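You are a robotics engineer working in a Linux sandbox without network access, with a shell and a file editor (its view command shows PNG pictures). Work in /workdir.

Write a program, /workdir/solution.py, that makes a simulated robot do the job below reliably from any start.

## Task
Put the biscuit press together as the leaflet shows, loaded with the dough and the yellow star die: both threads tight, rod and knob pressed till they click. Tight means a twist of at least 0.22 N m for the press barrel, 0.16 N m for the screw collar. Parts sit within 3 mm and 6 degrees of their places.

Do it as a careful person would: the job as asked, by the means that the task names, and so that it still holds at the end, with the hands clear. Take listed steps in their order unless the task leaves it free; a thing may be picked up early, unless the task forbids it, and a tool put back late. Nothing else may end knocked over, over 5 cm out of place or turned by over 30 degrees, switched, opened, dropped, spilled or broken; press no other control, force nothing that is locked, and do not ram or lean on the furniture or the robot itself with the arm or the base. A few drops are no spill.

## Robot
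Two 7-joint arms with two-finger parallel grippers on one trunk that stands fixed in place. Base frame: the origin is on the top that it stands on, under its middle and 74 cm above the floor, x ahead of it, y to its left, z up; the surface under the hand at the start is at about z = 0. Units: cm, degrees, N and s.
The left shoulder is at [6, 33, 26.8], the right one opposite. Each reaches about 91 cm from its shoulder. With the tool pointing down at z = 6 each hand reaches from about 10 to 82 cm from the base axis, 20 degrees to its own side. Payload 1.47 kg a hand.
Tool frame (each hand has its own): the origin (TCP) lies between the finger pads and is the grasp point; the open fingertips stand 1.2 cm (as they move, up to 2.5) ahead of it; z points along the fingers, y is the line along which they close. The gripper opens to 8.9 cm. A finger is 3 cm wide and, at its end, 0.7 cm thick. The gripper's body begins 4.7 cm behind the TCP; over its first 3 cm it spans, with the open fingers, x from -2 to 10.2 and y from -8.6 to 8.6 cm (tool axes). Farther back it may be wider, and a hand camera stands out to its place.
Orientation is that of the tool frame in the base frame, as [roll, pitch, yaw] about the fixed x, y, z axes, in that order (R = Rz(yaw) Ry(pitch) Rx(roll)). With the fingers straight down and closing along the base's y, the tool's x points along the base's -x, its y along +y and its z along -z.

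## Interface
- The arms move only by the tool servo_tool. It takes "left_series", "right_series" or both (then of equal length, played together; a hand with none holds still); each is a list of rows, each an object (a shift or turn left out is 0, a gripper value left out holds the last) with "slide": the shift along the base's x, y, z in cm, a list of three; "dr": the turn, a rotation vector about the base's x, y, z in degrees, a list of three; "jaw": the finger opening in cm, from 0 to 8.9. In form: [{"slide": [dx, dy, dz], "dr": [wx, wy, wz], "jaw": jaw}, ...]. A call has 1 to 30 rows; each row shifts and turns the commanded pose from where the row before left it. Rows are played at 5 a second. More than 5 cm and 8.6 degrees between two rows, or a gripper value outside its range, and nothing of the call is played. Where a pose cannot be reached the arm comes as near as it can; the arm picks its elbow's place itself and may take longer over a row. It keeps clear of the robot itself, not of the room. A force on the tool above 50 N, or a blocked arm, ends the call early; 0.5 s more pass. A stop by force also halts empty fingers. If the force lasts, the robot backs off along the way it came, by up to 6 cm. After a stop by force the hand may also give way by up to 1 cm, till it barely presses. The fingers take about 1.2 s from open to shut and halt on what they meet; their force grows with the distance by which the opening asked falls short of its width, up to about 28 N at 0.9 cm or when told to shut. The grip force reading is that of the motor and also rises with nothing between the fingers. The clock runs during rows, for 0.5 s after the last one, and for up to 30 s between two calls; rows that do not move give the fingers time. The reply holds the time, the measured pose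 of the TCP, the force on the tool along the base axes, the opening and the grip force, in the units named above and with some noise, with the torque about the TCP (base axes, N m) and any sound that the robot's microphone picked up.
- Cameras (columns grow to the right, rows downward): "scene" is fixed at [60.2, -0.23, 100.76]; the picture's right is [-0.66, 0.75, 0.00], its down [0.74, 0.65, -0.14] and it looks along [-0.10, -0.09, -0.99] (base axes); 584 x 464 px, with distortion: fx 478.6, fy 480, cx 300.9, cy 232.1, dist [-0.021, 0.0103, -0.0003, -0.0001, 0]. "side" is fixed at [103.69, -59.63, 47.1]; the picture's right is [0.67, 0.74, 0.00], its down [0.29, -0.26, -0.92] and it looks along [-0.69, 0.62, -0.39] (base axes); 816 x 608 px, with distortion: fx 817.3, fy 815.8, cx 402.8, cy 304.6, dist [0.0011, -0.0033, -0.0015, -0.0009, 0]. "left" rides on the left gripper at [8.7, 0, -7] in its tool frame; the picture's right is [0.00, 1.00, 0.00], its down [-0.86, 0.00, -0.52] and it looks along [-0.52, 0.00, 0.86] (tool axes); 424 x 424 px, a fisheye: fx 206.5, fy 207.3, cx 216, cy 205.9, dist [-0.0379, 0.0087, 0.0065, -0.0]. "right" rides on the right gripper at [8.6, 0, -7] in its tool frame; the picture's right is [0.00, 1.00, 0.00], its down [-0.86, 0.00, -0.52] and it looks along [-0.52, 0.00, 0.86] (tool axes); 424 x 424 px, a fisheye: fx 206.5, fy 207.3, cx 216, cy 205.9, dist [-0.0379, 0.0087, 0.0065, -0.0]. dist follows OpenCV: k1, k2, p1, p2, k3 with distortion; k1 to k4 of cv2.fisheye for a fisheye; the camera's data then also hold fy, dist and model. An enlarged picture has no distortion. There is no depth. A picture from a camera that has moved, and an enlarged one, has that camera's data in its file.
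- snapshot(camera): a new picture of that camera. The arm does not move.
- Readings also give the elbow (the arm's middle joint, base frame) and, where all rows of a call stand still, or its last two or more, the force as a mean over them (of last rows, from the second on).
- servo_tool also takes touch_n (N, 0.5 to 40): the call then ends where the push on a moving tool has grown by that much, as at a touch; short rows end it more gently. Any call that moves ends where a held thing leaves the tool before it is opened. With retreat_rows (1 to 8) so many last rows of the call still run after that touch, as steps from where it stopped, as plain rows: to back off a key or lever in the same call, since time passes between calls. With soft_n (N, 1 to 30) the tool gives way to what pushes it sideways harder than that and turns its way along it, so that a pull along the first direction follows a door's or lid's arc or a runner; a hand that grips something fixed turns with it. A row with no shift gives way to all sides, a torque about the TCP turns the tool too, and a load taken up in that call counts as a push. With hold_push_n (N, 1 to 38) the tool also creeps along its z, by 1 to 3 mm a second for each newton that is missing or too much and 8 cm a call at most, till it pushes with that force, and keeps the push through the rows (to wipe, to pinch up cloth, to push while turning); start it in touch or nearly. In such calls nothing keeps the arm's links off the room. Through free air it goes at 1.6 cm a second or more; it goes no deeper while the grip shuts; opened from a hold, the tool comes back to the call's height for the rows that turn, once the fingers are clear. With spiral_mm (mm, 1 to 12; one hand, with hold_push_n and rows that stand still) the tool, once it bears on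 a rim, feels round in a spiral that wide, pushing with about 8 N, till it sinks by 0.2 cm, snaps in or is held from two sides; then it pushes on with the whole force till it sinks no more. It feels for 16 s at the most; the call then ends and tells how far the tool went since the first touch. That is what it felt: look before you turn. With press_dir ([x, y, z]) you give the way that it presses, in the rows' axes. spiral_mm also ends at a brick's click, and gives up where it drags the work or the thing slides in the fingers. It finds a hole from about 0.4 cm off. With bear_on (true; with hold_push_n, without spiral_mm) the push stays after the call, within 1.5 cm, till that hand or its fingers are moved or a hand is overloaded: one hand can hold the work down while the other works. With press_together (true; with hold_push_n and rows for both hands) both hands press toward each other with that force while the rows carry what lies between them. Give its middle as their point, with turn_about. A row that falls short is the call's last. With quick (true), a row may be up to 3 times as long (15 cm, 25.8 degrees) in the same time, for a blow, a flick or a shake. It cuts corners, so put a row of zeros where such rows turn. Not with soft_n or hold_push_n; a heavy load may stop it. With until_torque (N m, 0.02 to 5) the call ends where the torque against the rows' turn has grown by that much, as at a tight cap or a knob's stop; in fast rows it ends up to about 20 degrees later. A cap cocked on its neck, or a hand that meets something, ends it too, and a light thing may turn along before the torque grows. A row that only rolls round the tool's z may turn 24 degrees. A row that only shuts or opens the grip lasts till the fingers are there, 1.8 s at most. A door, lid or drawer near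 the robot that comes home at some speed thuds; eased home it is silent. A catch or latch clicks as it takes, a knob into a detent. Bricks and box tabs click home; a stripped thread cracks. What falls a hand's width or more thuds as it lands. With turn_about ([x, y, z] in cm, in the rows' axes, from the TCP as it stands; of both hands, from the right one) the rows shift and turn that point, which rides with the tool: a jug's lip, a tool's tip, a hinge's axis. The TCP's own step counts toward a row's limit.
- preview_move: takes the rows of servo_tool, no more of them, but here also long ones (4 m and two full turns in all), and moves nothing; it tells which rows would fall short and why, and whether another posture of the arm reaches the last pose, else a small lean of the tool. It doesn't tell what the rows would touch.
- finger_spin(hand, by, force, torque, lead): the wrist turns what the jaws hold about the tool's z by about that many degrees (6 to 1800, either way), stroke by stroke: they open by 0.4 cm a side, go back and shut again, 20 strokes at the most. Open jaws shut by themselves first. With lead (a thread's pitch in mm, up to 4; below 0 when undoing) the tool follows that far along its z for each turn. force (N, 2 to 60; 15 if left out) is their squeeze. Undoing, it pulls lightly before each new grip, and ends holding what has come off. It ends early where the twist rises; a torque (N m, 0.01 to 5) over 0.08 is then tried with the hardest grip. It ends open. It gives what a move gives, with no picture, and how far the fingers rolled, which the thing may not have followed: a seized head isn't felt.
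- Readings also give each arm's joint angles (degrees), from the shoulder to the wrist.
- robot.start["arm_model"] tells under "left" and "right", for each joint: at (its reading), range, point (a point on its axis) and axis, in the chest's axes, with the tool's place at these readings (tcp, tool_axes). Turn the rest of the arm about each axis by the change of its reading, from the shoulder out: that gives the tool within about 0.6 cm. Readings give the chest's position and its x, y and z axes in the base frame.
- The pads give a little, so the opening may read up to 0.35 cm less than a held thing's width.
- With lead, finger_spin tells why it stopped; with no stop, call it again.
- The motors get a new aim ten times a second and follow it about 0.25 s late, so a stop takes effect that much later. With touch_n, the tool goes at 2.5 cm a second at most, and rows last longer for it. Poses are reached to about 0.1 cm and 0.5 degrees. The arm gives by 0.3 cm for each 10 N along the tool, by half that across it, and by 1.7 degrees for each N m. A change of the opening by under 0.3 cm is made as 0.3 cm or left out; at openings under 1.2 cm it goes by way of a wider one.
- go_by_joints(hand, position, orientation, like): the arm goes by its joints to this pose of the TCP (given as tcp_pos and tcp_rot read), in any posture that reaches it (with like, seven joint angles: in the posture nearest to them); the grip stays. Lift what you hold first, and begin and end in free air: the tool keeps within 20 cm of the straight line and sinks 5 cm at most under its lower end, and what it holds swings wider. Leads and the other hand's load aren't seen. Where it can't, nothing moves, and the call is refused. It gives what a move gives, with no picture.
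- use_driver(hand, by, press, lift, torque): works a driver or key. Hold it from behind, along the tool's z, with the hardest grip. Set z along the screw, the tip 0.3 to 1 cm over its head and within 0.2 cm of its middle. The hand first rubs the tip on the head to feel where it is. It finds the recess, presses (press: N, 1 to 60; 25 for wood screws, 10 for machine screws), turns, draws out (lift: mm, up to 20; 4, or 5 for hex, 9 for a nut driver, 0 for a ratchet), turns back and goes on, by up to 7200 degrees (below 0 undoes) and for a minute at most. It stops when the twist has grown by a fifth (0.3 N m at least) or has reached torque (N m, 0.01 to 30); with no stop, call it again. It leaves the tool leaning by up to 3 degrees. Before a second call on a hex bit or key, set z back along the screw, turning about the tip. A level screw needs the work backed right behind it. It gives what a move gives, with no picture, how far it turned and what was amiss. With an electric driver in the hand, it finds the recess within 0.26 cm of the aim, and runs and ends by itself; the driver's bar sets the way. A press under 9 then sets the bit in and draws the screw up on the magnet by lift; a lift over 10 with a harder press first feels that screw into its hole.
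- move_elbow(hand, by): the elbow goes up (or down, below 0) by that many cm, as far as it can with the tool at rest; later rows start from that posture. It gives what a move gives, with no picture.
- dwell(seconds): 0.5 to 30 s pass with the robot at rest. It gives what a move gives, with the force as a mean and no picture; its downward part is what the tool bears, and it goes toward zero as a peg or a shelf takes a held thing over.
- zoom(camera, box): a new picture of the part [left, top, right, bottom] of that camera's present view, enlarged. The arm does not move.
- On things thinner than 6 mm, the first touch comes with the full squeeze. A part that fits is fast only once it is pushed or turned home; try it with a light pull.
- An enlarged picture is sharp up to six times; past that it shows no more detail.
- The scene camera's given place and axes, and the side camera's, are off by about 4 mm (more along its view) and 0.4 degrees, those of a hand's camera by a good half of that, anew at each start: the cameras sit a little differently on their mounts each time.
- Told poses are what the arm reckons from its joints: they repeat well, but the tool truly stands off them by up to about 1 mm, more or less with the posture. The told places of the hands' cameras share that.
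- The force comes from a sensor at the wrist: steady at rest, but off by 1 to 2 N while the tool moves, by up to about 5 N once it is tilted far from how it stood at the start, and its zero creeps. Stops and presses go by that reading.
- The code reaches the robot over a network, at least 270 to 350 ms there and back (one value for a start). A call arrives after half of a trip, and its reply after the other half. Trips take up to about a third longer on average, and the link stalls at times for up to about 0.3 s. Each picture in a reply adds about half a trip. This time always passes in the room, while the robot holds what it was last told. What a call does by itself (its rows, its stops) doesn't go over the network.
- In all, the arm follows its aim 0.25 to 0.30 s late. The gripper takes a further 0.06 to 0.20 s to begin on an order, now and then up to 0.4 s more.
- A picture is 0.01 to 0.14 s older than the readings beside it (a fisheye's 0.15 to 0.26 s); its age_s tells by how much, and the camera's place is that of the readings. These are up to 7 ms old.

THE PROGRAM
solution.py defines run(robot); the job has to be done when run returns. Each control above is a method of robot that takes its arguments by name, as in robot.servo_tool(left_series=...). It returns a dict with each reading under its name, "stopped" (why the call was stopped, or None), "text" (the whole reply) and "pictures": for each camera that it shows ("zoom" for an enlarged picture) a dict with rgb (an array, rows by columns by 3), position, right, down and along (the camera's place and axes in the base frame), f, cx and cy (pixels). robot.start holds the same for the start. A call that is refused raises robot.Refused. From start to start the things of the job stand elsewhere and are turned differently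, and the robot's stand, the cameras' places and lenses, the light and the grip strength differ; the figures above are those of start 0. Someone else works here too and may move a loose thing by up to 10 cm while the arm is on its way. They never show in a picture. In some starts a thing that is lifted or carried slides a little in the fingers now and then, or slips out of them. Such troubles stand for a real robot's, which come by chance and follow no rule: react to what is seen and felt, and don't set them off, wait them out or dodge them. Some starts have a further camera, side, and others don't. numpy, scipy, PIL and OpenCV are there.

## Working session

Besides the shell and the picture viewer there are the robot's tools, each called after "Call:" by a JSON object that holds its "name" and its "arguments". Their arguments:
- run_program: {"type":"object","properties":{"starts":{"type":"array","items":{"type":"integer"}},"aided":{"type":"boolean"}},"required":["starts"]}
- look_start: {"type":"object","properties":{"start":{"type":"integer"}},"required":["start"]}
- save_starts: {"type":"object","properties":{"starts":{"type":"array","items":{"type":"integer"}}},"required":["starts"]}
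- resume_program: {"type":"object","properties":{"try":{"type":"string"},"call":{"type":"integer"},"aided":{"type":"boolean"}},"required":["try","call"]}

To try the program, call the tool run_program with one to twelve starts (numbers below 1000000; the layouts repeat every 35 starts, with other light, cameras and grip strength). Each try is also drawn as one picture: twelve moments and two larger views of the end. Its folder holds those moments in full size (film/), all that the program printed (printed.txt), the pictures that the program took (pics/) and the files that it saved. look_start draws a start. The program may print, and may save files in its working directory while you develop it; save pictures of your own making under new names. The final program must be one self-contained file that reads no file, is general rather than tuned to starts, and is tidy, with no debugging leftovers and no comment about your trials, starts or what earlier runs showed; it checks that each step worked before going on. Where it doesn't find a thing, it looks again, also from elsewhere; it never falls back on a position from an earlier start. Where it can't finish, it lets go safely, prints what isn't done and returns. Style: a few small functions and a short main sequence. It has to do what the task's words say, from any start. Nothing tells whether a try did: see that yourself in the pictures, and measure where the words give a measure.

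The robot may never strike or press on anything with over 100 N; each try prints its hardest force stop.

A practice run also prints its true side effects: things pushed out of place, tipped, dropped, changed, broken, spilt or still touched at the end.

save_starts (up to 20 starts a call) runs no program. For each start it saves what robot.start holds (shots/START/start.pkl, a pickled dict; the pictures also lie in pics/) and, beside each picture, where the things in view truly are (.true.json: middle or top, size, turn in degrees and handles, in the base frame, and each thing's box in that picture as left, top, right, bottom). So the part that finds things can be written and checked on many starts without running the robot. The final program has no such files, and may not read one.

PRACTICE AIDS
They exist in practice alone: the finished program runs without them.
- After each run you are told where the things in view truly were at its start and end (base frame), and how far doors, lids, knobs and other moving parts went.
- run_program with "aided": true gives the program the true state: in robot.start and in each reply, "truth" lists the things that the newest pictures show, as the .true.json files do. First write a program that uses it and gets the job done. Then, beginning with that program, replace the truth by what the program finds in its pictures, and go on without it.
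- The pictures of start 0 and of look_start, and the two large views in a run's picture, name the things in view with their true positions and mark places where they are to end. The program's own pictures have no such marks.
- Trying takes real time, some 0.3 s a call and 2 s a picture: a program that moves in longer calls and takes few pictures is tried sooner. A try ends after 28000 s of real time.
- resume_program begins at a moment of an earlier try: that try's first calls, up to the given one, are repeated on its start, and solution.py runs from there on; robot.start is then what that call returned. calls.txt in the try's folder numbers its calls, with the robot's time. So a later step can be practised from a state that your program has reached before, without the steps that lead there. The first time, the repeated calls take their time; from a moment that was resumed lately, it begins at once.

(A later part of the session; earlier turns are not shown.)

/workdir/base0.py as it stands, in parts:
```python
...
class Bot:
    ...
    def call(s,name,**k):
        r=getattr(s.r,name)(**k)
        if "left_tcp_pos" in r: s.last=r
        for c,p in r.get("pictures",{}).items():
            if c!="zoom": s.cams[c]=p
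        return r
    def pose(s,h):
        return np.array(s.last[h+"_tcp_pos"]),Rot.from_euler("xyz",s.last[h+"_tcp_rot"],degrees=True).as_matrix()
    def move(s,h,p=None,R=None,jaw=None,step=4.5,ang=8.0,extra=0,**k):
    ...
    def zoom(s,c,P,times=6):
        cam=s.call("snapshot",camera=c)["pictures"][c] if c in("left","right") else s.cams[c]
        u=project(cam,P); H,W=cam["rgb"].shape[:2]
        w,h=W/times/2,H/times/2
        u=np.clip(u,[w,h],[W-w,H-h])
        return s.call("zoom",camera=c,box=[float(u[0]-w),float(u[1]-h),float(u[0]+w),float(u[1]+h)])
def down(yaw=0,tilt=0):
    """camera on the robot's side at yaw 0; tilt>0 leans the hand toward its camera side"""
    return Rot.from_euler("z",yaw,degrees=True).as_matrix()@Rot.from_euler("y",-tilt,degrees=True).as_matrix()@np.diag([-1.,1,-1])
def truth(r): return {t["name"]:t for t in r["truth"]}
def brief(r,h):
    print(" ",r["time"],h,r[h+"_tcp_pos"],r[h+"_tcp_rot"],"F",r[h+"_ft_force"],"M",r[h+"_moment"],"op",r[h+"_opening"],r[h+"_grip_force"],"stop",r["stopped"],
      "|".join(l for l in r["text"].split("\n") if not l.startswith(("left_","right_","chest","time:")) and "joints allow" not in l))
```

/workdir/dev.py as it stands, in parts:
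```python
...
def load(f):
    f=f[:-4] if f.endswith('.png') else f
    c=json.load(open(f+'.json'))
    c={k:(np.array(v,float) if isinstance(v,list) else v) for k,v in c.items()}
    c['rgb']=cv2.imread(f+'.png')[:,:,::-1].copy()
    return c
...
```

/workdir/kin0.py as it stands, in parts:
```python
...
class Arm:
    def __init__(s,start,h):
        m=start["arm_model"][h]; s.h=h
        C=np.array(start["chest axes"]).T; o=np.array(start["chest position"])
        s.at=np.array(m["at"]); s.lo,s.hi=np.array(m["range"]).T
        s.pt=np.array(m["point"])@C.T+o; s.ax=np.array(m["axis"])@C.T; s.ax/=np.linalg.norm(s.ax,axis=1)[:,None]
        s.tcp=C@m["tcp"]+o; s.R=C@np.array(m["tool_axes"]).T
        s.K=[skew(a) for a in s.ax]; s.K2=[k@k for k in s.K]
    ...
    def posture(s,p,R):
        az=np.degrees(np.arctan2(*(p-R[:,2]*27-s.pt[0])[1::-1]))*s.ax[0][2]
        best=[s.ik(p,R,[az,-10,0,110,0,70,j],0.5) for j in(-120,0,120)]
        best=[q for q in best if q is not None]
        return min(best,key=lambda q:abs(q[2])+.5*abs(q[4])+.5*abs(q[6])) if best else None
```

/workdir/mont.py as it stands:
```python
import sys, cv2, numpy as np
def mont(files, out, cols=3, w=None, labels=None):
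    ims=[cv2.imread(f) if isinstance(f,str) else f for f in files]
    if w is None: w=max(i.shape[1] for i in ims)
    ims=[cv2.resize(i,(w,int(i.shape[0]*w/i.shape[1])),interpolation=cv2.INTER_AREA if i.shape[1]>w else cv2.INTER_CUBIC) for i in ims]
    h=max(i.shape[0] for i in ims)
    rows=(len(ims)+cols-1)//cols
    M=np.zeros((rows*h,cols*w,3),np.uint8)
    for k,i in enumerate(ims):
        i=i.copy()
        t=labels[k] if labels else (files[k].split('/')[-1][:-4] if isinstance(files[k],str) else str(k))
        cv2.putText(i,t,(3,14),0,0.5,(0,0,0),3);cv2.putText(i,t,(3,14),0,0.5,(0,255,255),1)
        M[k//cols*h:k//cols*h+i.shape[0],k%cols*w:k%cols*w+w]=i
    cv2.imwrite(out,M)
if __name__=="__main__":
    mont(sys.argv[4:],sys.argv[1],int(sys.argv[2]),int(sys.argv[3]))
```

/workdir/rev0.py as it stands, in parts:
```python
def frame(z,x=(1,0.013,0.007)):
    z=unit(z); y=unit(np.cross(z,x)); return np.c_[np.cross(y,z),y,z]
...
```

View /workdir/v/a.png

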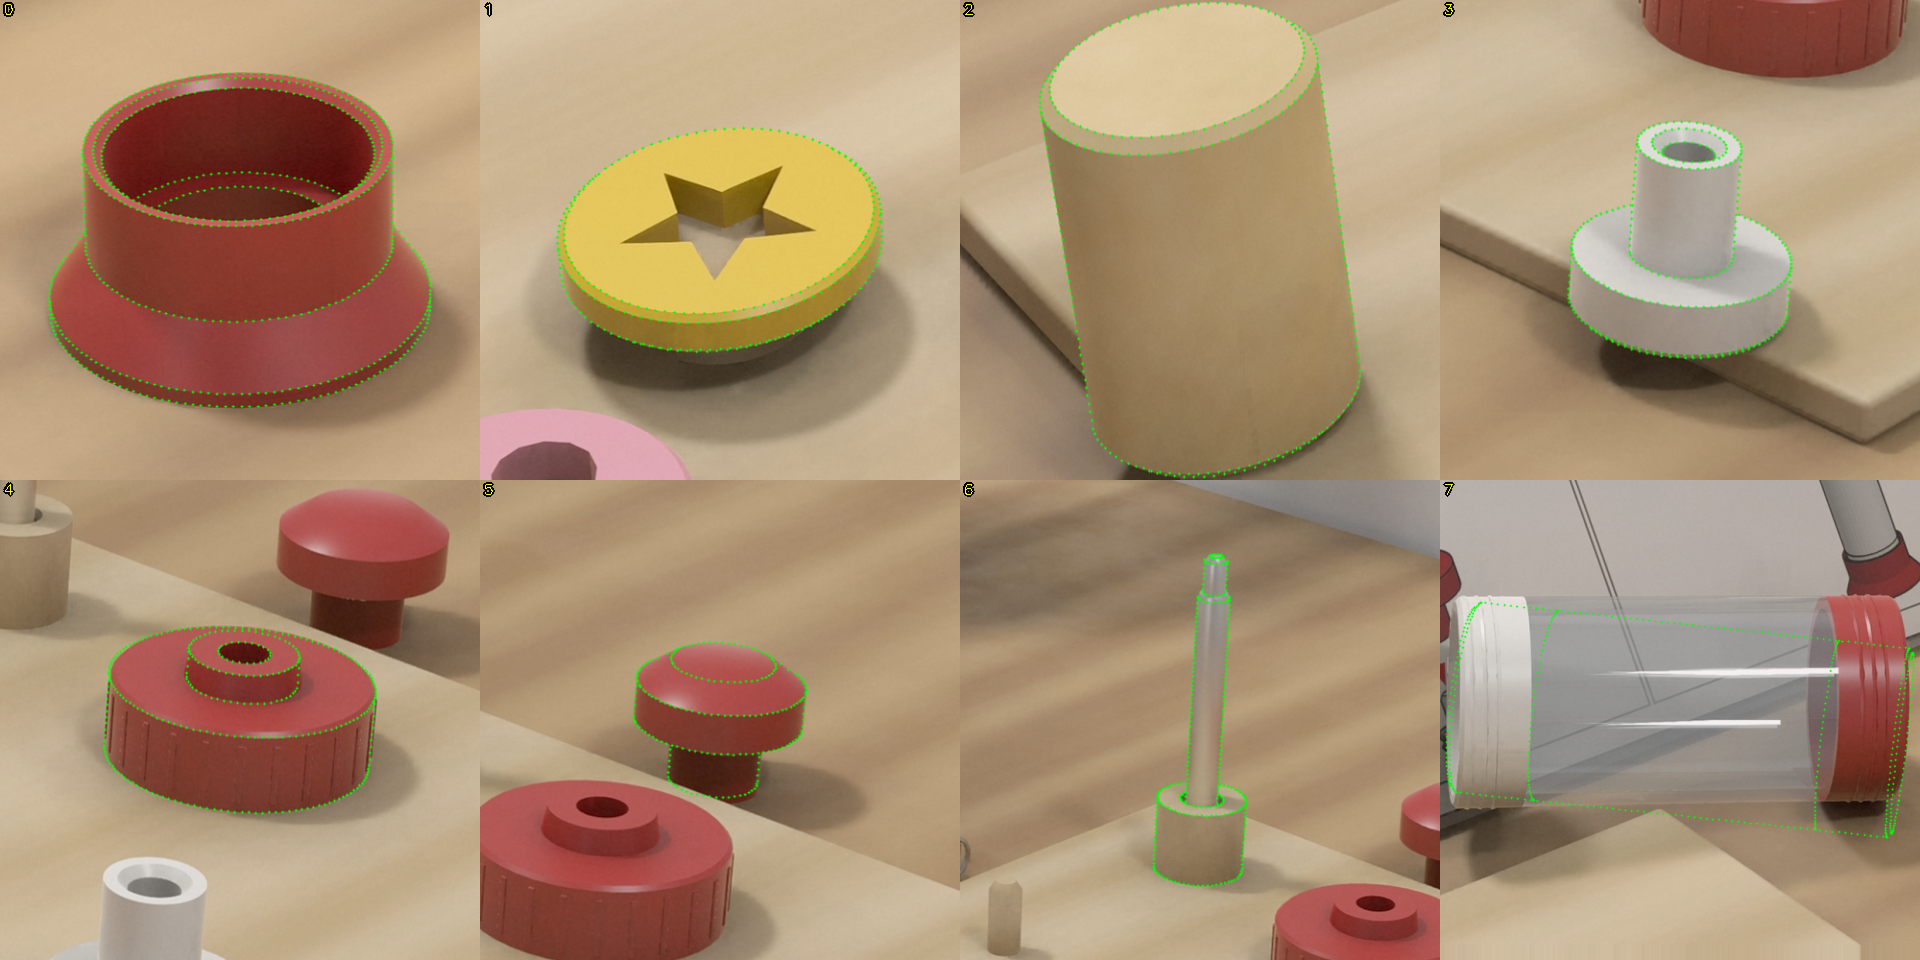

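```bash
cd /workdir
cat > exp0.py <<'EOF'
np.set_printoptions(precision=2,suppress=True,linewidth=170)
SG={"left":1,"right":-1}
def tip(w): return np.sqrt(5.47**2-(w/2-.95)**2)-3.0
class X(Bot):
    def __init__(s,robot):
        super().__init__(robot); s.arm={h:Arm(ST,h) for h in SG}
    def go(s,h,p,R):
        q=s.arm[h].posture(np.array(p,float),R)
        r=s.call("go_by_joints",hand=h,position=[float(a) for a in p],orientation=list(Rot.from_matrix(R).as_euler("xyz",degrees=True)),like=list(q))
        print(" go",r["time"],h,q.round(0),r[h+"_joint angles"],np.array(r[h+"_tcp_pos"])-p,r["stopped"])
    def T(s,*names):
        t=truth(s.call("snapshot",camera="scene")); t.update(truth(s.call("snapshot",camera="side")))
        for n in names: print("   ",n,[t[n][k] for k in("centre","yaw","tilt")] if n in t else None)
        return t
    def grip(s,h,j): r=s.call("servo_tool",**{h+"_series":[{"jaw":j}]}); brief(r,h); return r
    def rel(s,h,d,**k):
        r=s.move(h,s.pose(h)[0]+d,**k); brief(r,h); return r
    def look(s,P,t=4): s.zoom("side",P,t)
EOF
python3 - <<'EOF'
import pickle
st=pickle.load(open('/workdir/shots/5/start.pkl','rb'))
open('/workdir/st5.py','w').write("ST="+repr({k:st[k] for k in('arm_model','chest axes','chest position')})+"\n")
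EOF
cat > mk.sh <<'EOF'
cat base0.py kin0.py rev0.py st5.py exp0.py - > solution.py
EOF
bash mk.sh <<'EOF'
def run(robot):
    b=X(robot); h="right"
    b.go("left",[40,35,30],down(180)); b.go(h,[45,-25,25],down(180))
    T=b.T("star die"); c=np.array(T["star die"]["centre"])
    p=np.array([c[0],c[1],2.35+tip(5)])
    b.move(h,p+[0,0,5],jaw=6.5); b.move(h,p); b.grip(h,0); b.rel(h,[0,0,6])
    T=b.T("star die","press foot ring"); c=np.array(T["press foot ring"]["centre"])
    b.move(h,[c[0],c[1],9]); T=b.T("star die","press foot ring"); c=np.array(T["press foot ring"]["centre"])
    b.move(h,[c[0],c[1],3.4+tip(5)+1]); b.look([c[0],c[1],4])
    b.rel(h,[0,0,-1.2],step=.1,touch_n=3); b.look([c[0],c[1],4]); b.grip(h,6.5); b.rel(h,[0,0,15])
    T=b.T("star die","press foot ring","press barrel"); b.look([c[0],c[1],4])
    c=np.array(T["press barrel"]["centre"]); az=np.radians(T["press barrel"]["yaw"]-90); a=np.array([np.cos(az),np.sin(az),0])
    R=frame([0,0,-1],a); p=c+[0,0,tip(5)-1.2]
    b.go(h,p+[0,0,15],R); b.move(h,p,jaw=7.5); b.grip(h,0); b.rel(h,[0,0,15])
    H=np.array([48,-3,25.]); b.go(h,H+[0,0,tip(5)-1.2],frame([0,0,-1],[0,1,0]))
    q=H+[0,5.25-2.5+tip(5),0]
    b.go("left",q+[0,6,0],frame([0,-1,0],[0,0,-1])); b.T("press barrel"); b.move("left",q); b.look(H,2.5)
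    b.grip("left",0); b.grip(h,7.5); b.rel(h,[0,-3,6]); b.go(h,[40,-35,30],down(180)); h="left"
    T=b.T("press barrel","press foot ring"); c=np.array(T["press foot ring"]["centre"])
    b.go(h,[c[0],c[1],22],down(180)); T=b.T("press barrel","press foot ring")
    d=np.array(T["press foot ring"]["centre"])-T["press barrel"]["centre"]
    b.rel(h,d+[0,0,1.7+5.25+.5]); b.T("press barrel"); b.look([c[0],c[1],6],3)
    b.rel(h,[0,0,-2.5],step=.15,touch_n=5); b.T("press barrel","press foot ring"); b.look([c[0],c[1],6],3)
EOF
```

```text
(no output)
```

Call:
{"name": "run_program", "arguments": {"starts": [5], "aided": true}}

```text
start 5: the program ran to its end; ended at 71 s after 49 calls; force stops 0; side effects: press barrel is still touched; picture: runs/004_start5/film.png
truly, at the start (base frame, cm): press foot ring middle [46.7, -4.3, 1.7], turned 65.0 degrees; star die middle [50.4, -27.8, 2.4], turned 95.0 degrees; chilled dough log middle [40.1, -26.2, 4.1], turned 73.0 degrees; piston middle [55.1, 9.5, 2.8], turned 9.0 degrees; long spring middle [35.0, 12.5, 3.8], turned 76.0 degrees; press barrel middle [42.7, -35.1, 3.5], turned 84.0 degrees; plunger rod middle [37.7, 20.8, 6.3], turned 95.0 degrees; screw collar middle [43.7, 18.3, 2.3], turned -30.0 degrees; palm knob middle [45.9, 27.7, 1.6], turned 166.0 degrees; plunger board middle [46.0, 16.5, 1.7], turned 95.0 degrees; biscuit press leaflet middle [19.4, 0.0, 13.3], turned 93.0 degrees; flower die middle [53.9, -21.5, 2.4], turned 95.0 degrees; die board middle [45.9, -28.3, 1.0], turned 95.0 degrees; heart die middle [54.9, -33.5, 2.4], turned 95.0 degrees
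truly, at the end (base frame, cm): press foot ring middle [46.7, -4.2, 1.7], turned 65.0 degrees; star die middle [46.7, -4.2, 1.8], turned 97.0 degrees; chilled dough log middle [40.1, -26.2, 4.1], turned 73.0 degrees; piston middle [55.1, 9.5, 2.8], turned 9.0 degrees; long spring middle [35.0, 12.5, 3.8], turned 76.0 degrees; press barrel middle [46.7, -4.3, 8.1], turned 124.0 degrees; plunger rod middle [37.7, 20.8, 6.3], turned 95.0 degrees; screw collar middle [43.7, 18.3, 2.3], turned -30.0 degrees; palm knob middle [45.9, 27.7, 1.6], turned 166.0 degrees; flower die middle [53.9, -21.5, 2.4], turned 95.0 degrees; plunger board middle [46.0, 16.5, 1.7], turned 95.0 degrees; die board middle [45.9, -28.3, 1.0], turned 95.0 degrees; biscuit press leaflet middle [19.4, 0.0, 13.3], turned 93.0 degrees; heart die middle [54.9, -33.5, 2.4], turned 95.0 degrees
3, 0.0] op 6.47 0.0 stop None 
    star die [[46.7, -4.2, 1.8], 98.0, 0]
    press foot ring [[46.7, -4.2, 1.7], 65.0, 0]
    press barrel [[44.1, -33.0, 3.5], 57.0, 90]
 go 34.3 right [ -2. -15.   2. 138.   0.  57.  33.] [-1.5, -14.8, 1.6, 137.9, 0.5, 56.9, 32.7] [0.03 0.15 0.01] None
  39.4 right [44.07, -33.16, 4.51] [180.0, 0.0, -32.9] F [-0.1, 0.0, 0.0] M [0.03, -0.02, 0.01] op 4.87 27.7 stop None 
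  41.1 right [44.01, -33.18, 19.49] [180.0, 0.1, -32.9] F [0.2, 0.1, -0.6] M [-0.01, 0.02, 0.0] op 4.87 27.4 stop None 
 go 44.0 right [ 34.   8.   1. 102.  -0.  70. -54.] [32.7, 7.7, 3.1, 102.4, -0.3, 69.7, -54.0] [ 0.    0.04 -0.03] None
 go 47.0 left [ -1.  12.   2. 132.  90.  89.  36.] [-0.3, 11.9, 0.9, 132.2, 90.3, 89.4, 35.8] [-0.03 -0.04 -0.01] None
    press barrel [[48.0, -3.0, 24.9], 180.0, 90]
  52.5 left [48.05, 2.03, 25.0] [-49.8, 90.0, -139.8] F [3.2, 1.9, -2.8] M [-0.41, 0.02, -0.45] op 4.93 27.4 stop None 
  54.3 right [48.04, -3.02, 26.01] [179.9, -0.2, 90.2] F [0.2, -0.1, 0.0] M [0.01, 0.05, 0.0] op 7.51 0.0 stop None 
  55.6 right [47.99, -6.04, 31.99] [-179.9, -0.1, 89.8] F [-0.1, -0.3, -0.2] M [0.04, -0.01, 0.0] op 7.51 0.2 stop None 
 go 58.1 right [ -3. -27.  -0. 131.  -0.  76.  -3.] [-2.9, -27.0, -0.3, 130.8, -0.2, 76.3, -3.1] [ 0.    0.02 -0.04] None
    press barrel [[48.0, -3.0, 24.9], 180.0, 90]
    press foot ring [[46.7, -4.2, 1.7], 65.0, 0]
 go 62.3 left [44. 16. -2. 98.  1. 66. 42.] [42.0, 16.1, 0.6, 97.8, -0.3, 66.3, 42.5] [ 0.    0.01 -0.04] None
    press barrel [[46.8, -4.2, 17.0], 124.0, 1]
    press foot ring [[46.7, -4.2, 1.7], 65.0, 0]
  64.8 left [46.61, -4.23, 14.1] [-180.0, -0.1, -0.1] F [0.1, 0.0, -0.3] M [0.0, 0.01, 0.0] op 4.93 27.2 stop None 
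    press barrel [[46.6, -4.2, 9.1], 124.0, 0]
  69.6 left [46.62, -4.22, 13.1] [-180.0, 0.0, -0.1] F [0.0, -0.4, 0.4] M [-0.01, 0.05, 0.0] op 4.93 27.0 stop stopped in row 10 (left hand): the force on the tool changed by as much as was asked; the commanded pose now lies on the row's line, as far along as the tool got stopped in row 10 (left hand): the force on the tool changed by as much as was asked; the commanded pose now lies on the row's line, as far along as the tool got
    press barrel [[46.7, -4.3, 8.1], 124.0, 0]
    press foot ring [[46.7, -4.2, 1.7], 65.0, 0]
```

```bash
cd /workdir; head -14 runs/004_start5/printed.txt | cut -c1-230; tail -3 runs/004_start5/calls.txt; python3 mont.py v/a.png 3 520 runs/004_start5/pics/*zoom.png
```

```text
 go 3.9 left [ -3. -27.  -0. 131.  -0.  76.  -3.] [-1.8, -27.2, -1.3, 130.9, -0.6, 76.1, -2.9] [0.03 0.04 0.  ] None
 go 8.1 right [ 11. -14.   1. 128.   0.  66.  11.] [12.3, -14.5, -0.8, 128.4, -0.1, 66.0, 11.6] [ 0.03 -0.03  0.02] None
    star die [[50.4, -27.8, 2.4], 95.0, 0]
  14.7 right [50.39, -27.82, 4.56] [-180.0, 0.0, 0.1] F [-0.1, -0.1, 0.2] M [0.01, -0.01, -0.01] op 4.93 27.3 stop None 
  16.1 right [50.3, -27.84, 10.6] [-180.0, 0.0, 0.1] F [-0.1, 0.0, -0.1] M [0.0, -0.02, 0.0] op 4.93 27.4 stop None 
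    star die [[50.4, -27.8, 8.3], 95.0, 0]
    press foot ring [[46.7, -4.3, 1.7], 65.0, 0]
    star die [[46.8, -4.3, 6.8], 95.0, 0]
    press foot ring [[46.7, -4.3, 1.7], 65.0, 0]
  25.8 right [46.67, -4.3, 5.72] [-179.9, 0.0, 0.1] F [0.1, -0.1, 0.5] M [0.01, 0.02, 0.0] op 4.93 27.6 stop stopped in row 13 (right hand): the force on the tool changed by as much as was asked; the commanded pose now lies on the
  27.9 right [46.67, -4.3, 5.72] [-179.9, 0.0, 0.1] F [0.2, -0.1, 0.0] M [0.0, 0.03, -0.01] op 6.47 0.0 stop None 
  29.7 right [46.6, -4.35, 20.75] [-179.9, -0.1, 0.0] F [0.2, -0.1, -0.4] M [0.01, 0.03, 0.0] op 6.47 0.0 stop None 
    star die [[46.7, -4.2, 1.8], 98.0, 0]
    press foot ring [[46.7, -4.2, 1.7], 65.0, 0]
47 70.0 s snapshot
48 70.5 s snapshot
49 71.1 s zoom
```

View /workdir/v/a.png

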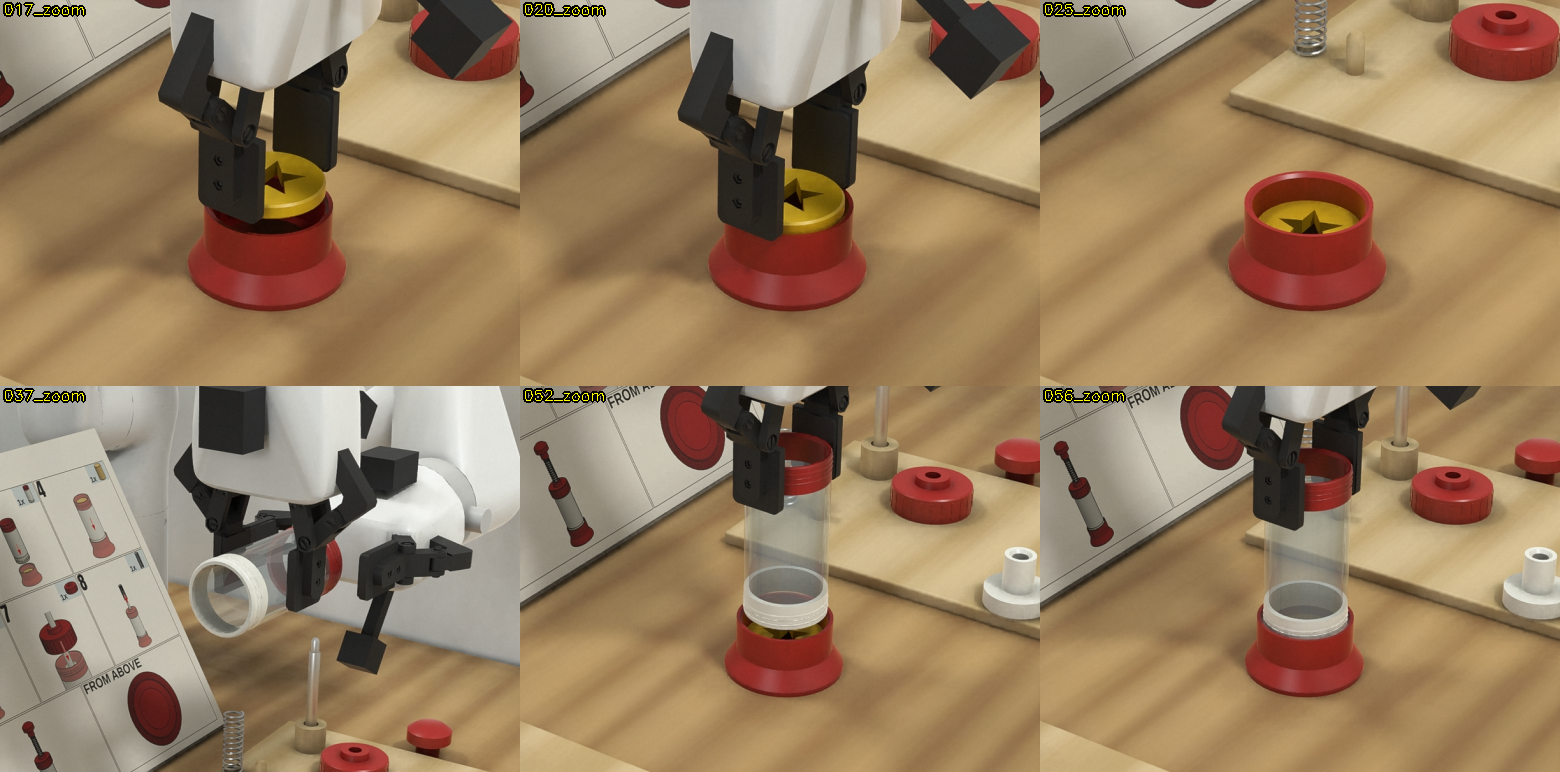

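```bash
cd /workdir; sed -i 's/"stop",r\["stopped"\],/"stop",(r["stopped"] or "")[:90],/; s/"chest","time:"/"chest","time:","stopped in"/' base0.py; bash mk.sh <<'EOF'
def run(robot):
    b=X(robot); h="left"
    def show():
        t=truth(b.call("snapshot",camera="side")); print("     ",[(t[n]["centre"],t[n]["yaw"]) for n in("press barrel","press foot ring")])
    def turn(a,**k):
        n=int(abs(a)/10)
        r=b.call("servo_tool",left_series=[{"dr":[0,0,a/n]}]*n+[{}]*2,**k); brief(r,h); print(r["left_joint angles"][6]); show(); return r
    for i in range(7):
        r=turn(-140 if i==0 else -180,hold_push_n=15,until_torque=0.3)
        if r["stopped"]: break
        b.grip(h,6.5); turn(180); b.grip(h,0)
    r=b.call("dwell",seconds=1); brief(r,h)
    b.look([46.7,-4.2,6],3)
EOF
```

```text
(no output)
```

Call:
{"name": "resume_program", "arguments": {"try": "runs/004_start5", "call": 49, "aided": true}}

```text
start 5: the program ran to its end; ended at 180 s after 44 calls; force stops 0; side effects: press barrel is still touched; picture: runs/005_start5/film.png
truly, at the start (base frame, cm): press foot ring middle [46.7, -4.3, 1.7], turned 65.0 degrees; star die middle [50.4, -27.8, 2.4], turned 95.0 degrees; chilled dough log middle [40.1, -26.2, 4.1], turned 73.0 degrees; piston middle [55.1, 9.5, 2.8], turned 9.0 degrees; long spring middle [35.0, 12.5, 3.8], turned 76.0 degrees; press barrel middle [42.7, -35.1, 3.5], turned 84.0 degrees; plunger rod middle [37.7, 20.8, 6.3], turned 95.0 degrees; screw collar middle [43.7, 18.3, 2.3], turned -30.0 degrees; palm knob middle [45.9, 27.7, 1.6], turned 166.0 degrees; plunger board middle [46.0, 16.5, 1.7], turned 95.0 degrees; biscuit press leaflet middle [19.4, 0.0, 13.3], turned 93.0 degrees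; flower die middle [53.9, -21.5, 2.4], turned 95.0 degrees; die board middle [45.9, -28.3, 1.0], turned 95.0 degrees; heart die middle [54.9, -33.5, 2.4], turned 95.0 degrees
truly, at the end (base frame, cm): press foot ring middle [47.1, -4.5, 1.7], turned 37.0 degrees; star die middle [47.1, -4.6, 1.8], turned 69.0 degrees; chilled dough log middle [40.1, -26.2, 4.1], turned 73.0 degrees; piston middle [55.1, 9.5, 2.8], turned 9.0 degrees; long spring middle [35.0, 12.5, 3.8], turned 76.0 degrees; press barrel middle [47.1, -4.5, 7.6], turned 160.0 degrees; plunger rod middle [37.7, 20.8, 6.3], turned 95.0 degrees; screw collar middle [43.7, 18.3, 2.3], turned -30.0 degrees; palm knob middle [45.9, 27.7, 1.6], turned 166.0 degrees; flower die middle [53.9, -21.5, 2.4], turned 95.0 degrees; plunger board middle [46.0, 16.5, 1.7], turned 95.0 degrees; die board middle [45.9, -28.3, 1.0], turned 95.0 degrees; biscuit press leaflet middle [19.4, 0.0, 13.3], turned 93.0 degrees; heart die middle [54.9, -33.5, 2.4], turned 95.0 degrees
p  
  121.6 left [47.05, -4.55, 9.4] [-179.5, -0.5, -139.8] F [2.3, -1.0, 14.8] M [0.02, 0.22, 0.02] op 4.87 27.4 stop  
-85.1
      [([47.0, -4.7, 7.6], 164.0), ([47.0, -4.7, 1.7], 35.0)]
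  124.0 left [47.02, -4.53, 9.39] [-179.6, -0.5, -139.8] F [-0.2, -0.1, 0.0] M [0.0, -0.02, 0.0] op 6.53 0.0 stop  
  129.0 left [46.6, -4.15, 8.24] [-179.9, 0.1, 39.9] F [-0.4, 0.2, -0.3] M [-0.03, -0.07, 0.01] op 6.55 0.1 stop  
82.2
      [([46.8, -4.5, 7.6], 165.0), ([46.8, -4.5, 1.7], 36.0)]
  131.8 left [46.61, -4.24, 8.31] [180.0, 0.1, 39.9] F [-0.7, 0.2, 2.4] M [0.03, -0.04, -0.02] op 5.39 26.7 stop  
  136.8 left [46.86, -4.35, 8.16] [179.9, 0.1, -139.9] F [-0.7, 2.4, 16.1] M [0.22, 0.27, -0.03] op 5.39 26.2 stop  
-83.5
      [([46.8, -4.4, 7.4], -15.0), ([46.8, -4.4, 1.7], 32.0)]
  139.5 left [46.81, -4.33, 8.15] [179.9, 0.0, -140.0] F [-0.1, 0.2, -0.2] M [-0.04, -0.01, 0.01] op 6.47 0.0 stop  
  144.5 left [46.79, -4.49, 8.14] [179.7, 0.0, 39.7] F [-1.6, 0.1, 14.1] M [0.24, 0.14, -0.01] op 6.47 0.0 stop  
82.1
      [([46.9, -4.5, 7.6], 162.0), ([46.9, -4.5, 1.7], 33.0)]
  147.4 left [46.83, -4.53, 8.15] [179.5, 0.0, 40.0] F [-1.9, 0.8, 14.3] M [-0.06, 0.1, -0.02] op 5.57 26.9 stop  
  152.3 left [46.86, -4.53, 8.02] [179.7, -0.1, -139.9] F [0.2, -0.8, 14.8] M [0.36, 0.33, 0.01] op 5.57 26.3 stop  
-83.2
      [([46.8, -4.6, 7.4], -18.0), ([46.9, -4.7, 1.7], 31.0)]
  154.6 left [46.9, -4.49, 8.0] [179.5, -0.1, -139.9] F [0.2, 0.0, -0.3] M [-0.02, 0.02, 0.0] op 6.53 0.1 stop  
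  159.6 left [46.86, -4.58, 8.16] [179.6, 0.0, 40.0] F [-2.1, -0.3, 15.4] M [0.24, 0.08, -0.03] op 6.55 0.0 stop  
82.5
      [([46.9, -4.6, 7.6], 161.0), ([46.9, -4.6, 1.7], 34.0)]
  162.2 left [46.88, -4.59, 8.17] [179.6, 0.0, 39.9] F [-0.4, -1.5, 14.5] M [0.28, -0.03, 0.01] op 5.6 26.4 stop  
  167.2 left [46.87, -4.54, 8.03] [180.0, -0.1, -140.1] F [0.4, -1.5, 15.6] M [0.34, 0.33, 0.03] op 5.6 26.6 stop  
-83.2
      [([46.8, -4.7, 7.4], -19.0), ([46.9, -4.7, 1.7], 32.0)]
  169.6 left [46.87, -4.54, 8.01] [179.8, -0.1, -140.1] F [-0.1, -0.2, 0.1] M [0.02, -0.02, 0.0] op 6.47 0.0 stop  
  174.6 left [46.98, -4.56, 8.13] [179.8, -0.1, 40.1] F [1.0, -0.9, 15.3] M [0.15, 0.29, 0.0] op 6.47 0.0 stop  
82.7
      [([47.1, -4.5, 7.6], 160.0), ([47.1, -4.5, 1.7], 37.0)]
  177.0 left [46.99, -4.56, 8.13] [179.8, 0.0, 40.2] F [0.6, -1.4, 15.0] M [0.25, 0.2, 0.0] op 5.63 26.6 stop  
  178.8 left [46.99, -4.56, 8.13] [179.8, 0.0, 40.2] F [0.7, -1.4, 14.9] M [0.23, 0.21, 0.0] op 5.63 26.2 stop
```

```bash
cd /workdir; head -24 runs/005_start5/printed.txt | cut -c1-330; python3 mont.py v/a.png 2 520 $(ls runs/005_start5/pics/*side.png | sed -n '2p;4p')
```

```text
  75.5 left [46.93, -4.51, 12.98] [-179.8, 0.1, -139.8] F [1.4, -1.0, 14.9] M [0.21, 0.36, 0.01] op 4.93 27.8 stop  
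-89.4
      [([46.9, -4.6, 8.0], -16.0), ([46.9, -4.6, 1.7], 57.0)]
  78.0 left [46.92, -4.48, 12.97] [-179.9, 0.1, -139.8] F [0.1, -0.1, -0.3] M [0.01, 0.01, 0.0] op 6.53 0.1 stop  
  82.9 left [46.62, -4.23, 11.85] [179.9, 0.0, 40.0] F [0.1, -0.1, -0.1] M [0.01, 0.02, 0.0] op 6.53 0.0 stop  
81.5
      [([46.9, -4.5, 8.0], -16.0), ([46.9, -4.5, 1.7], 57.0)]
  85.7 left [46.63, -4.26, 11.89] [179.8, -0.1, 39.9] F [-0.1, -0.2, 0.2] M [0.02, -0.01, 0.0] op 4.87 27.3 stop  
  90.6 left [47.0, -4.5, 11.71] [-179.8, 0.1, -139.9] F [2.4, -0.6, 14.5] M [0.11, 0.21, 0.01] op 4.93 27.8 stop  
-87.8
      [([47.0, -4.6, 7.9], 164.0), ([47.0, -4.6, 1.7], 49.0)]
  93.1 left [46.97, -4.5, 11.7] [-179.9, 0.1, -140.0] F [-0.1, 0.1, 0.0] M [-0.02, -0.02, 0.0] op 6.53 0.1 stop  
  98.0 left [46.62, -4.18, 10.67] [-180.0, 0.1, 39.9] F [-0.3, 0.0, -0.2] M [-0.01, -0.04, 0.0] op 6.53 0.1 stop  
81.8
      [([46.9, -4.6, 7.8], 164.0), ([46.9, -4.6, 1.7], 49.0)]
  101.0 left [46.62, -4.2, 10.7] [179.9, 0.1, 39.9] F [-0.1, -0.2, 2.2] M [0.07, 0.0, 0.0] op 4.87 27.5 stop  
  106.0 left [46.89, -4.44, 10.52] [-179.6, -0.1, -140.0] F [-1.1, 0.6, 15.3] M [-0.01, 0.09, 0.03] op 4.87 27.6 stop  
-86.5
      [([46.9, -4.5, 7.7], -16.0), ([46.9, -4.5, 1.7], 44.0)]
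  108.9 left [46.87, -4.41, 10.51] [-179.6, -0.1, -140.1] F [0.1, -0.3, 0.2] M [0.03, 0.01, 0.0] op 6.53 0.2 stop  
  113.8 left [46.59, -4.21, 9.53] [179.9, 0.1, 40.1] F [0.1, -0.2, -0.2] M [0.02, 0.01, 0.01] op 6.53 0.1 stop  
82.2
      [([46.9, -4.5, 7.7], -16.0), ([46.9, -4.5, 1.7], 44.0)]
  116.6 left [46.61, -4.23, 9.58] [179.8, 0.2, 40.1] F [0.0, 0.1, 0.1] M [-0.01, 0.0, 0.0] op 4.87 27.3 stop  
```

```bash
cd /workdir; bash mk.sh <<'EOF'
def run(robot):
    b=X(robot); h="left"
    def show():
        t=truth(b.call("snapshot",camera="side")); print("     ",[(t[n]["centre"],t[n]["yaw"]) for n in("press barrel","press foot ring")])
    def turn(a,step=10,**k):
        n=int(abs(a)/step)
        r=b.call("servo_tool",left_series=[{"dr":[0,0,a/n]}]*n+[{}]*2,**k); brief(r,h); show(); return r
    for i in range(3):
        r=b.call("finger_spin",hand=h,by=360,force=15,lead=3.0); brief(r,h); print(r["left_joint angles"][6]); show()
    b.grip(h,0)
    for f in (10,20,30):
        turn(-24,step=2,hold_push_n=f)
    r=b.call("dwell",seconds=1); brief(r,h)
    b.look([46.7,-4.2,6],3)
EOF
```

```text
(no output)
```

Call:
{"name": "resume_program", "arguments": {"try": "runs/004_start5", "call": 49, "aided": true}}

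```text
start 5: the program ran to its end; ended at 171 s after 15 calls; force stops 0; side effects: press barrel is still touched; picture: runs/006_start5/film.png
truly, at the start (base frame, cm): press foot ring middle [46.7, -4.3, 1.7], turned 65.0 degrees; star die middle [50.4, -27.8, 2.4], turned 95.0 degrees; chilled dough log middle [40.1, -26.2, 4.1], turned 73.0 degrees; piston middle [55.1, 9.5, 2.8], turned 9.0 degrees; long spring middle [35.0, 12.5, 3.8], turned 76.0 degrees; press barrel middle [42.7, -35.1, 3.5], turned 84.0 degrees; plunger rod middle [37.7, 20.8, 6.3], turned 95.0 degrees; screw collar middle [43.7, 18.3, 2.3], turned -30.0 degrees; palm knob middle [45.9, 27.7, 1.6], turned 166.0 degrees; plunger board middle [46.0, 16.5, 1.7], turned 95.0 degrees; biscuit press leaflet middle [19.4, 0.0, 13.3], turned 93.0 degrees; flower die middle [53.9, -21.5, 2.4], turned 95.0 degrees; die board middle [45.9, -28.3, 1.0], turned 95.0 degrees; heart die middle [54.9, -33.5, 2.4], turned 95.0 degrees
truly, at the end (base frame, cm): press foot ring middle [46.9, -4.5, 1.7], turned 101.0 degrees; star die middle [47.0, -4.5, 1.8], turned 133.0 degrees; chilled dough log middle [40.1, -26.2, 4.1], turned 73.0 degrees; piston middle [55.1, 9.5, 2.8], turned 9.0 degrees; long spring middle [35.0, 12.5, 3.8], turned 76.0 degrees; press barrel middle [46.9, -4.5, 8.0], turned 52.0 degrees; plunger rod middle [37.7, 20.8, 6.3], turned 95.0 degrees; screw collar middle [43.7, 18.3, 2.3], turned -30.0 degrees; palm knob middle [45.9, 27.7, 1.6], turned 166.0 degrees; flower die middle [53.9, -21.5, 2.4], turned 95.0 degrees; plunger board middle [46.0, 16.5, 1.7], turned 95.0 degrees; die board middle [45.9, -28.3, 1.0], turned 95.0 degrees; biscuit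 press leaflet middle [19.4, 0.0, 13.3], turned 93.0 degrees; heart die middle [54.9, -33.5, 2.4], turned 95.0 degrees
  92.0 left [46.76, -4.26, 13.1] [179.8, 0.1, 179.9] F [-0.3, 0.1, -0.1] M [-0.02, -0.05, 0.0] op 7.31 0.1 stop  fingers rolled: 360.0|strokes: 3
-126.8
      [([46.7, -4.3, 8.1], 124.0), ([46.7, -4.3, 1.7], 73.0)]
  122.0 left [46.72, -4.11, 13.05] [-179.8, 0.0, -180.0] F [-0.1, 0.1, -0.1] M [-0.02, -0.01, 0.0] op 7.31 0.1 stop  fingers rolled: 360.0|strokes: 3
-126.0
      [([46.7, -4.1, 8.1], 124.0), ([46.7, -4.1, 1.7], 98.0)]
  152.3 left [46.6, -4.13, 13.0] [-179.4, 0.5, 179.7] F [-0.2, 0.2, -0.1] M [-0.03, -0.03, 0.0] op 7.31 0.0 stop  fingers rolled: 360.0|strokes: 3
-125.3
      [([46.6, -4.2, 8.1], 123.0), ([46.6, -4.2, 1.7], 107.0)]
  155.2 left [46.59, -4.14, 13.0] [-179.4, 0.5, 179.7] F [-0.2, 0.3, 0.2] M [-0.02, -0.03, 0.0] op 4.87 27.6 stop  
  158.9 left [46.74, -4.24, 12.98] [-179.3, 0.6, 156.0] F [-0.4, 0.2, 8.8] M [0.06, -0.08, 0.03] op 4.93 27.4 stop  
      [([46.8, -4.4, 8.0], 99.0), ([46.8, -4.4, 1.7], 104.0)]
  163.2 left [46.91, -4.39, 12.94] [-179.7, 1.1, 132.1] F [-1.0, 3.5, 20.7] M [0.1, 0.11, 0.03] op 4.93 27.3 stop  
      [([47.0, -4.5, 8.0], 76.0), ([47.0, -4.5, 1.7], 102.0)]
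  167.5 left [46.93, -4.52, 10.51] [179.8, 1.0, 108.1] F [1.2, 0.5, 20.4] M [0.06, -0.14, 0.02] op 4.87 28.0 stop  
      [([47.0, -4.5, 8.0], 52.0), ([47.0, -4.5, 1.7], 101.0)]
  170.1 left [46.93, -4.52, 10.51] [179.7, 1.0, 108.1] F [1.3, 0.5, 20.4] M [0.07, -0.16, 0.0] op 4.87 27.0 stop
```

```bash
cd /workdir; bash mk.sh <<'EOF'
def run(robot):
    b=X(robot); h="left"
    def show(r):
        t=truth(b.call("snapshot",camera="side")); print(r["time"],r["left_tcp_pos"],r["left_tcp_rot"][2],r["left_ft_force"],r["left_moment"],bool(r["stopped"]),[(t[n]["centre"],t[n]["yaw"]) for n in("press barrel","press foot ring")])
    def turn(a,step=10,**k):
        n=int(abs(a)/step)
        r=b.call("servo_tool",left_series=[{"dr":[0,0,a/n]}]*n,**k); show(r); return r
    def back(a):
        b.call("servo_tool",left_series=[{"jaw":6.5}]); b.call("servo_tool",left_series=[{"slide":[0,0,2]}]+[{"dr":[0,0,a/12]}]*12)
        p,R=b.pose(h); t=truth(b.call("snapshot",camera="side")); c=t["press barrel"]["centre"]
        b.move(h,[c[0],c[1],c[2]+5]); b.call("servo_tool",left_series=[{"jaw":0}])
    back(60)
    for i in range(7):
        r=turn(-180,15,hold_push_n=10,until_torque=0.12)
        back(60+0-b.last["left_tcp_rot"][2])
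        if r["stopped"]: break
    for f in (10,10,10,14,14,14,17,17):
        turn(-20,step=2,hold_push_n=f)
    r=b.call("dwell",seconds=1); brief(r,h)
EOF
```

```text
(no output)
```

Call:
{"name": "resume_program", "arguments": {"try": "runs/004_start5", "call": 49, "aided": true}}

```text
start 5: the program ran to its end; ended at 210 s after 71 calls; force stops 0; side effects: press barrel is still touched; picture: runs/007_start5/film.png
truly, at the start (base frame, cm): press foot ring middle [46.7, -4.3, 1.7], turned 65.0 degrees; star die middle [50.4, -27.8, 2.4], turned 95.0 degrees; chilled dough log middle [40.1, -26.2, 4.1], turned 73.0 degrees; piston middle [55.1, 9.5, 2.8], turned 9.0 degrees; long spring middle [35.0, 12.5, 3.8], turned 76.0 degrees; press barrel middle [42.7, -35.1, 3.5], turned 84.0 degrees; plunger rod middle [37.7, 20.8, 6.3], turned 95.0 degrees; screw collar middle [43.7, 18.3, 2.3], turned -30.0 degrees; palm knob middle [45.9, 27.7, 1.6], turned 166.0 degrees; plunger board middle [46.0, 16.5, 1.7], turned 95.0 degrees; biscuit press leaflet middle [19.4, 0.0, 13.3], turned 93.0 degrees; flower die middle [53.9, -21.5, 2.4], turned 95.0 degrees; die board middle [45.9, -28.3, 1.0], turned 95.0 degrees; heart die middle [54.9, -33.5, 2.4], turned 95.0 degrees
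truly, at the end (base frame, cm): press foot ring middle [47.8, -7.6, 1.7], turned -93.0 degrees; star die middle [47.8, -7.6, 1.8], turned -61.0 degrees; chilled dough log middle [40.1, -26.2, 4.1], turned 73.0 degrees; piston middle [55.1, 9.5, 2.8], turned 9.0 degrees; long spring middle [35.0, 12.5, 3.8], turned 76.0 degrees; press barrel middle [47.8, -7.6, 7.4], turned 146.0 degrees; plunger rod middle [37.7, 20.8, 6.3], turned 95.0 degrees; screw collar middle [43.7, 18.3, 2.3], turned -30.0 degrees; palm knob middle [45.9, 27.7, 1.6], turned 166.0 degrees; flower die middle [53.9, -21.5, 2.4], turned 95.0 degrees; die board middle [45.9, -28.3, 1.0], turned 95.0 degrees; plunger board middle [46.0, 16.5, 1.7], turned 95.0 degrees; heart die middle [54.9, -33.5, 2.4], turned 95.0 degrees; biscuit press leaflet middle [19.4, 0.0, 13.3], turned 93.0 degrees
84.2 [46.88, -4.45, 12.95] -119.9 [-0.4, -1.0, 8.9] [0.09, 0.23, 0.03] False [([46.9, -4.5, 8.0], -55.0), ([46.9, -4.5, 1.7], 59.0)]
97.7 [47.25, -4.77, 12.93] -120.1 [1.9, -0.4, 10.0] [-0.01, 0.06, 0.03] False [([47.2, -5.0, 7.9], 124.0), ([47.3, -5.0, 1.8], 46.0)]
111.5 [47.48, -5.24, 12.68] -120.2 [1.7, -0.9, 9.9] [-0.05, 0.12, 0.03] False [([47.5, -5.4, 7.7], -57.0), ([47.5, -5.4, 1.7], 33.0)]
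125.5 [47.61, -5.73, 12.6] -119.9 [1.3, -1.4, 9.7] [0.12, 0.08, 0.01] False [([47.6, -5.9, 7.6], 123.0), ([47.6, -5.9, 1.7], 18.0)]
139.5 [47.76, -6.12, 12.34] -119.8 [1.0, -0.7, 9.0] [0.01, 0.17, 0.03] False [([47.8, -6.3, 7.4], -57.0), ([47.8, -6.3, 1.7], 6.0)]
153.6 [47.73, -6.45, 12.18] -120.2 [-1.1, -0.6, 8.7] [-0.17, -0.03, 0.05] False [([47.7, -6.5, 7.4], 122.0), ([47.7, -6.5, 1.7], -118.0)]
168.9 [47.69, -6.84, 12.13] -119.7 [-0.9, -0.9, 9.8] [-0.02, 0.18, 0.12] False [([47.6, -7.0, 7.4], -57.0), ([47.6, -7.0, 1.7], 64.0)]
182.1 [47.77, -7.21, 12.33] 40.0 [-1.7, 1.3, 10.0] [-0.11, -0.15, 0.04] False [([47.9, -7.2, 7.4], -77.0), ([47.9, -7.2, 1.7], 43.0)]
185.7 [47.78, -7.28, 12.29] 19.8 [-0.9, 1.1, 10.1] [-0.28, 0.04, 0.03] False [([47.9, -7.3, 7.4], -97.0), ([47.9, -7.3, 1.7], 23.0)]
189.2 [47.77, -7.28, 12.27] 0.2 [1.1, -1.0, 9.6] [-0.14, 0.04, 0.03] False [([47.9, -7.3, 7.4], -117.0), ([47.9, -7.3, 1.7], 4.0)]
192.7 [47.88, -7.35, 12.21] -19.8 [-0.3, 0.5, 13.8] [-0.12, -0.1, 0.14] False [([48.0, -7.5, 7.4], -136.0), ([48.0, -7.5, 1.7], -16.0)]
196.3 [47.8, -7.33, 12.08] -39.9 [-1.3, 0.9, 13.5] [-0.02, -0.15, 0.09] False [([47.9, -7.5, 7.4], -156.0), ([47.9, -7.5, 1.7], -35.0)]
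199.8 [47.83, -7.35, 11.99] -60.2 [0.1, -0.5, 12.6] [0.03, -0.13, 0.13] False [([47.9, -7.5, 7.4], -176.0), ([47.9, -7.5, 1.7], -55.0)]
203.3 [47.87, -7.41, 11.87] -79.8 [-0.6, -0.4, 16.9] [-0.1, -0.24, 0.17] False [([47.9, -7.6, 7.4], 165.0), ([47.9, -7.6, 1.7], -74.0)]
206.9 [47.8, -7.42, 11.73] -99.9 [0.1, -0.6, 17.1] [0.11, 0.4, 0.01] False [([47.8, -7.6, 7.4], 146.0), ([47.8, -7.6, 1.7], -93.0)]
  209.5 left [47.81, -7.43, 11.73] [-179.4, -0.7, -100.1] F [-0.7, 0.2, 17.2] M [-0.11, 0.31, -0.12] op 4.99 27.5 stop
```

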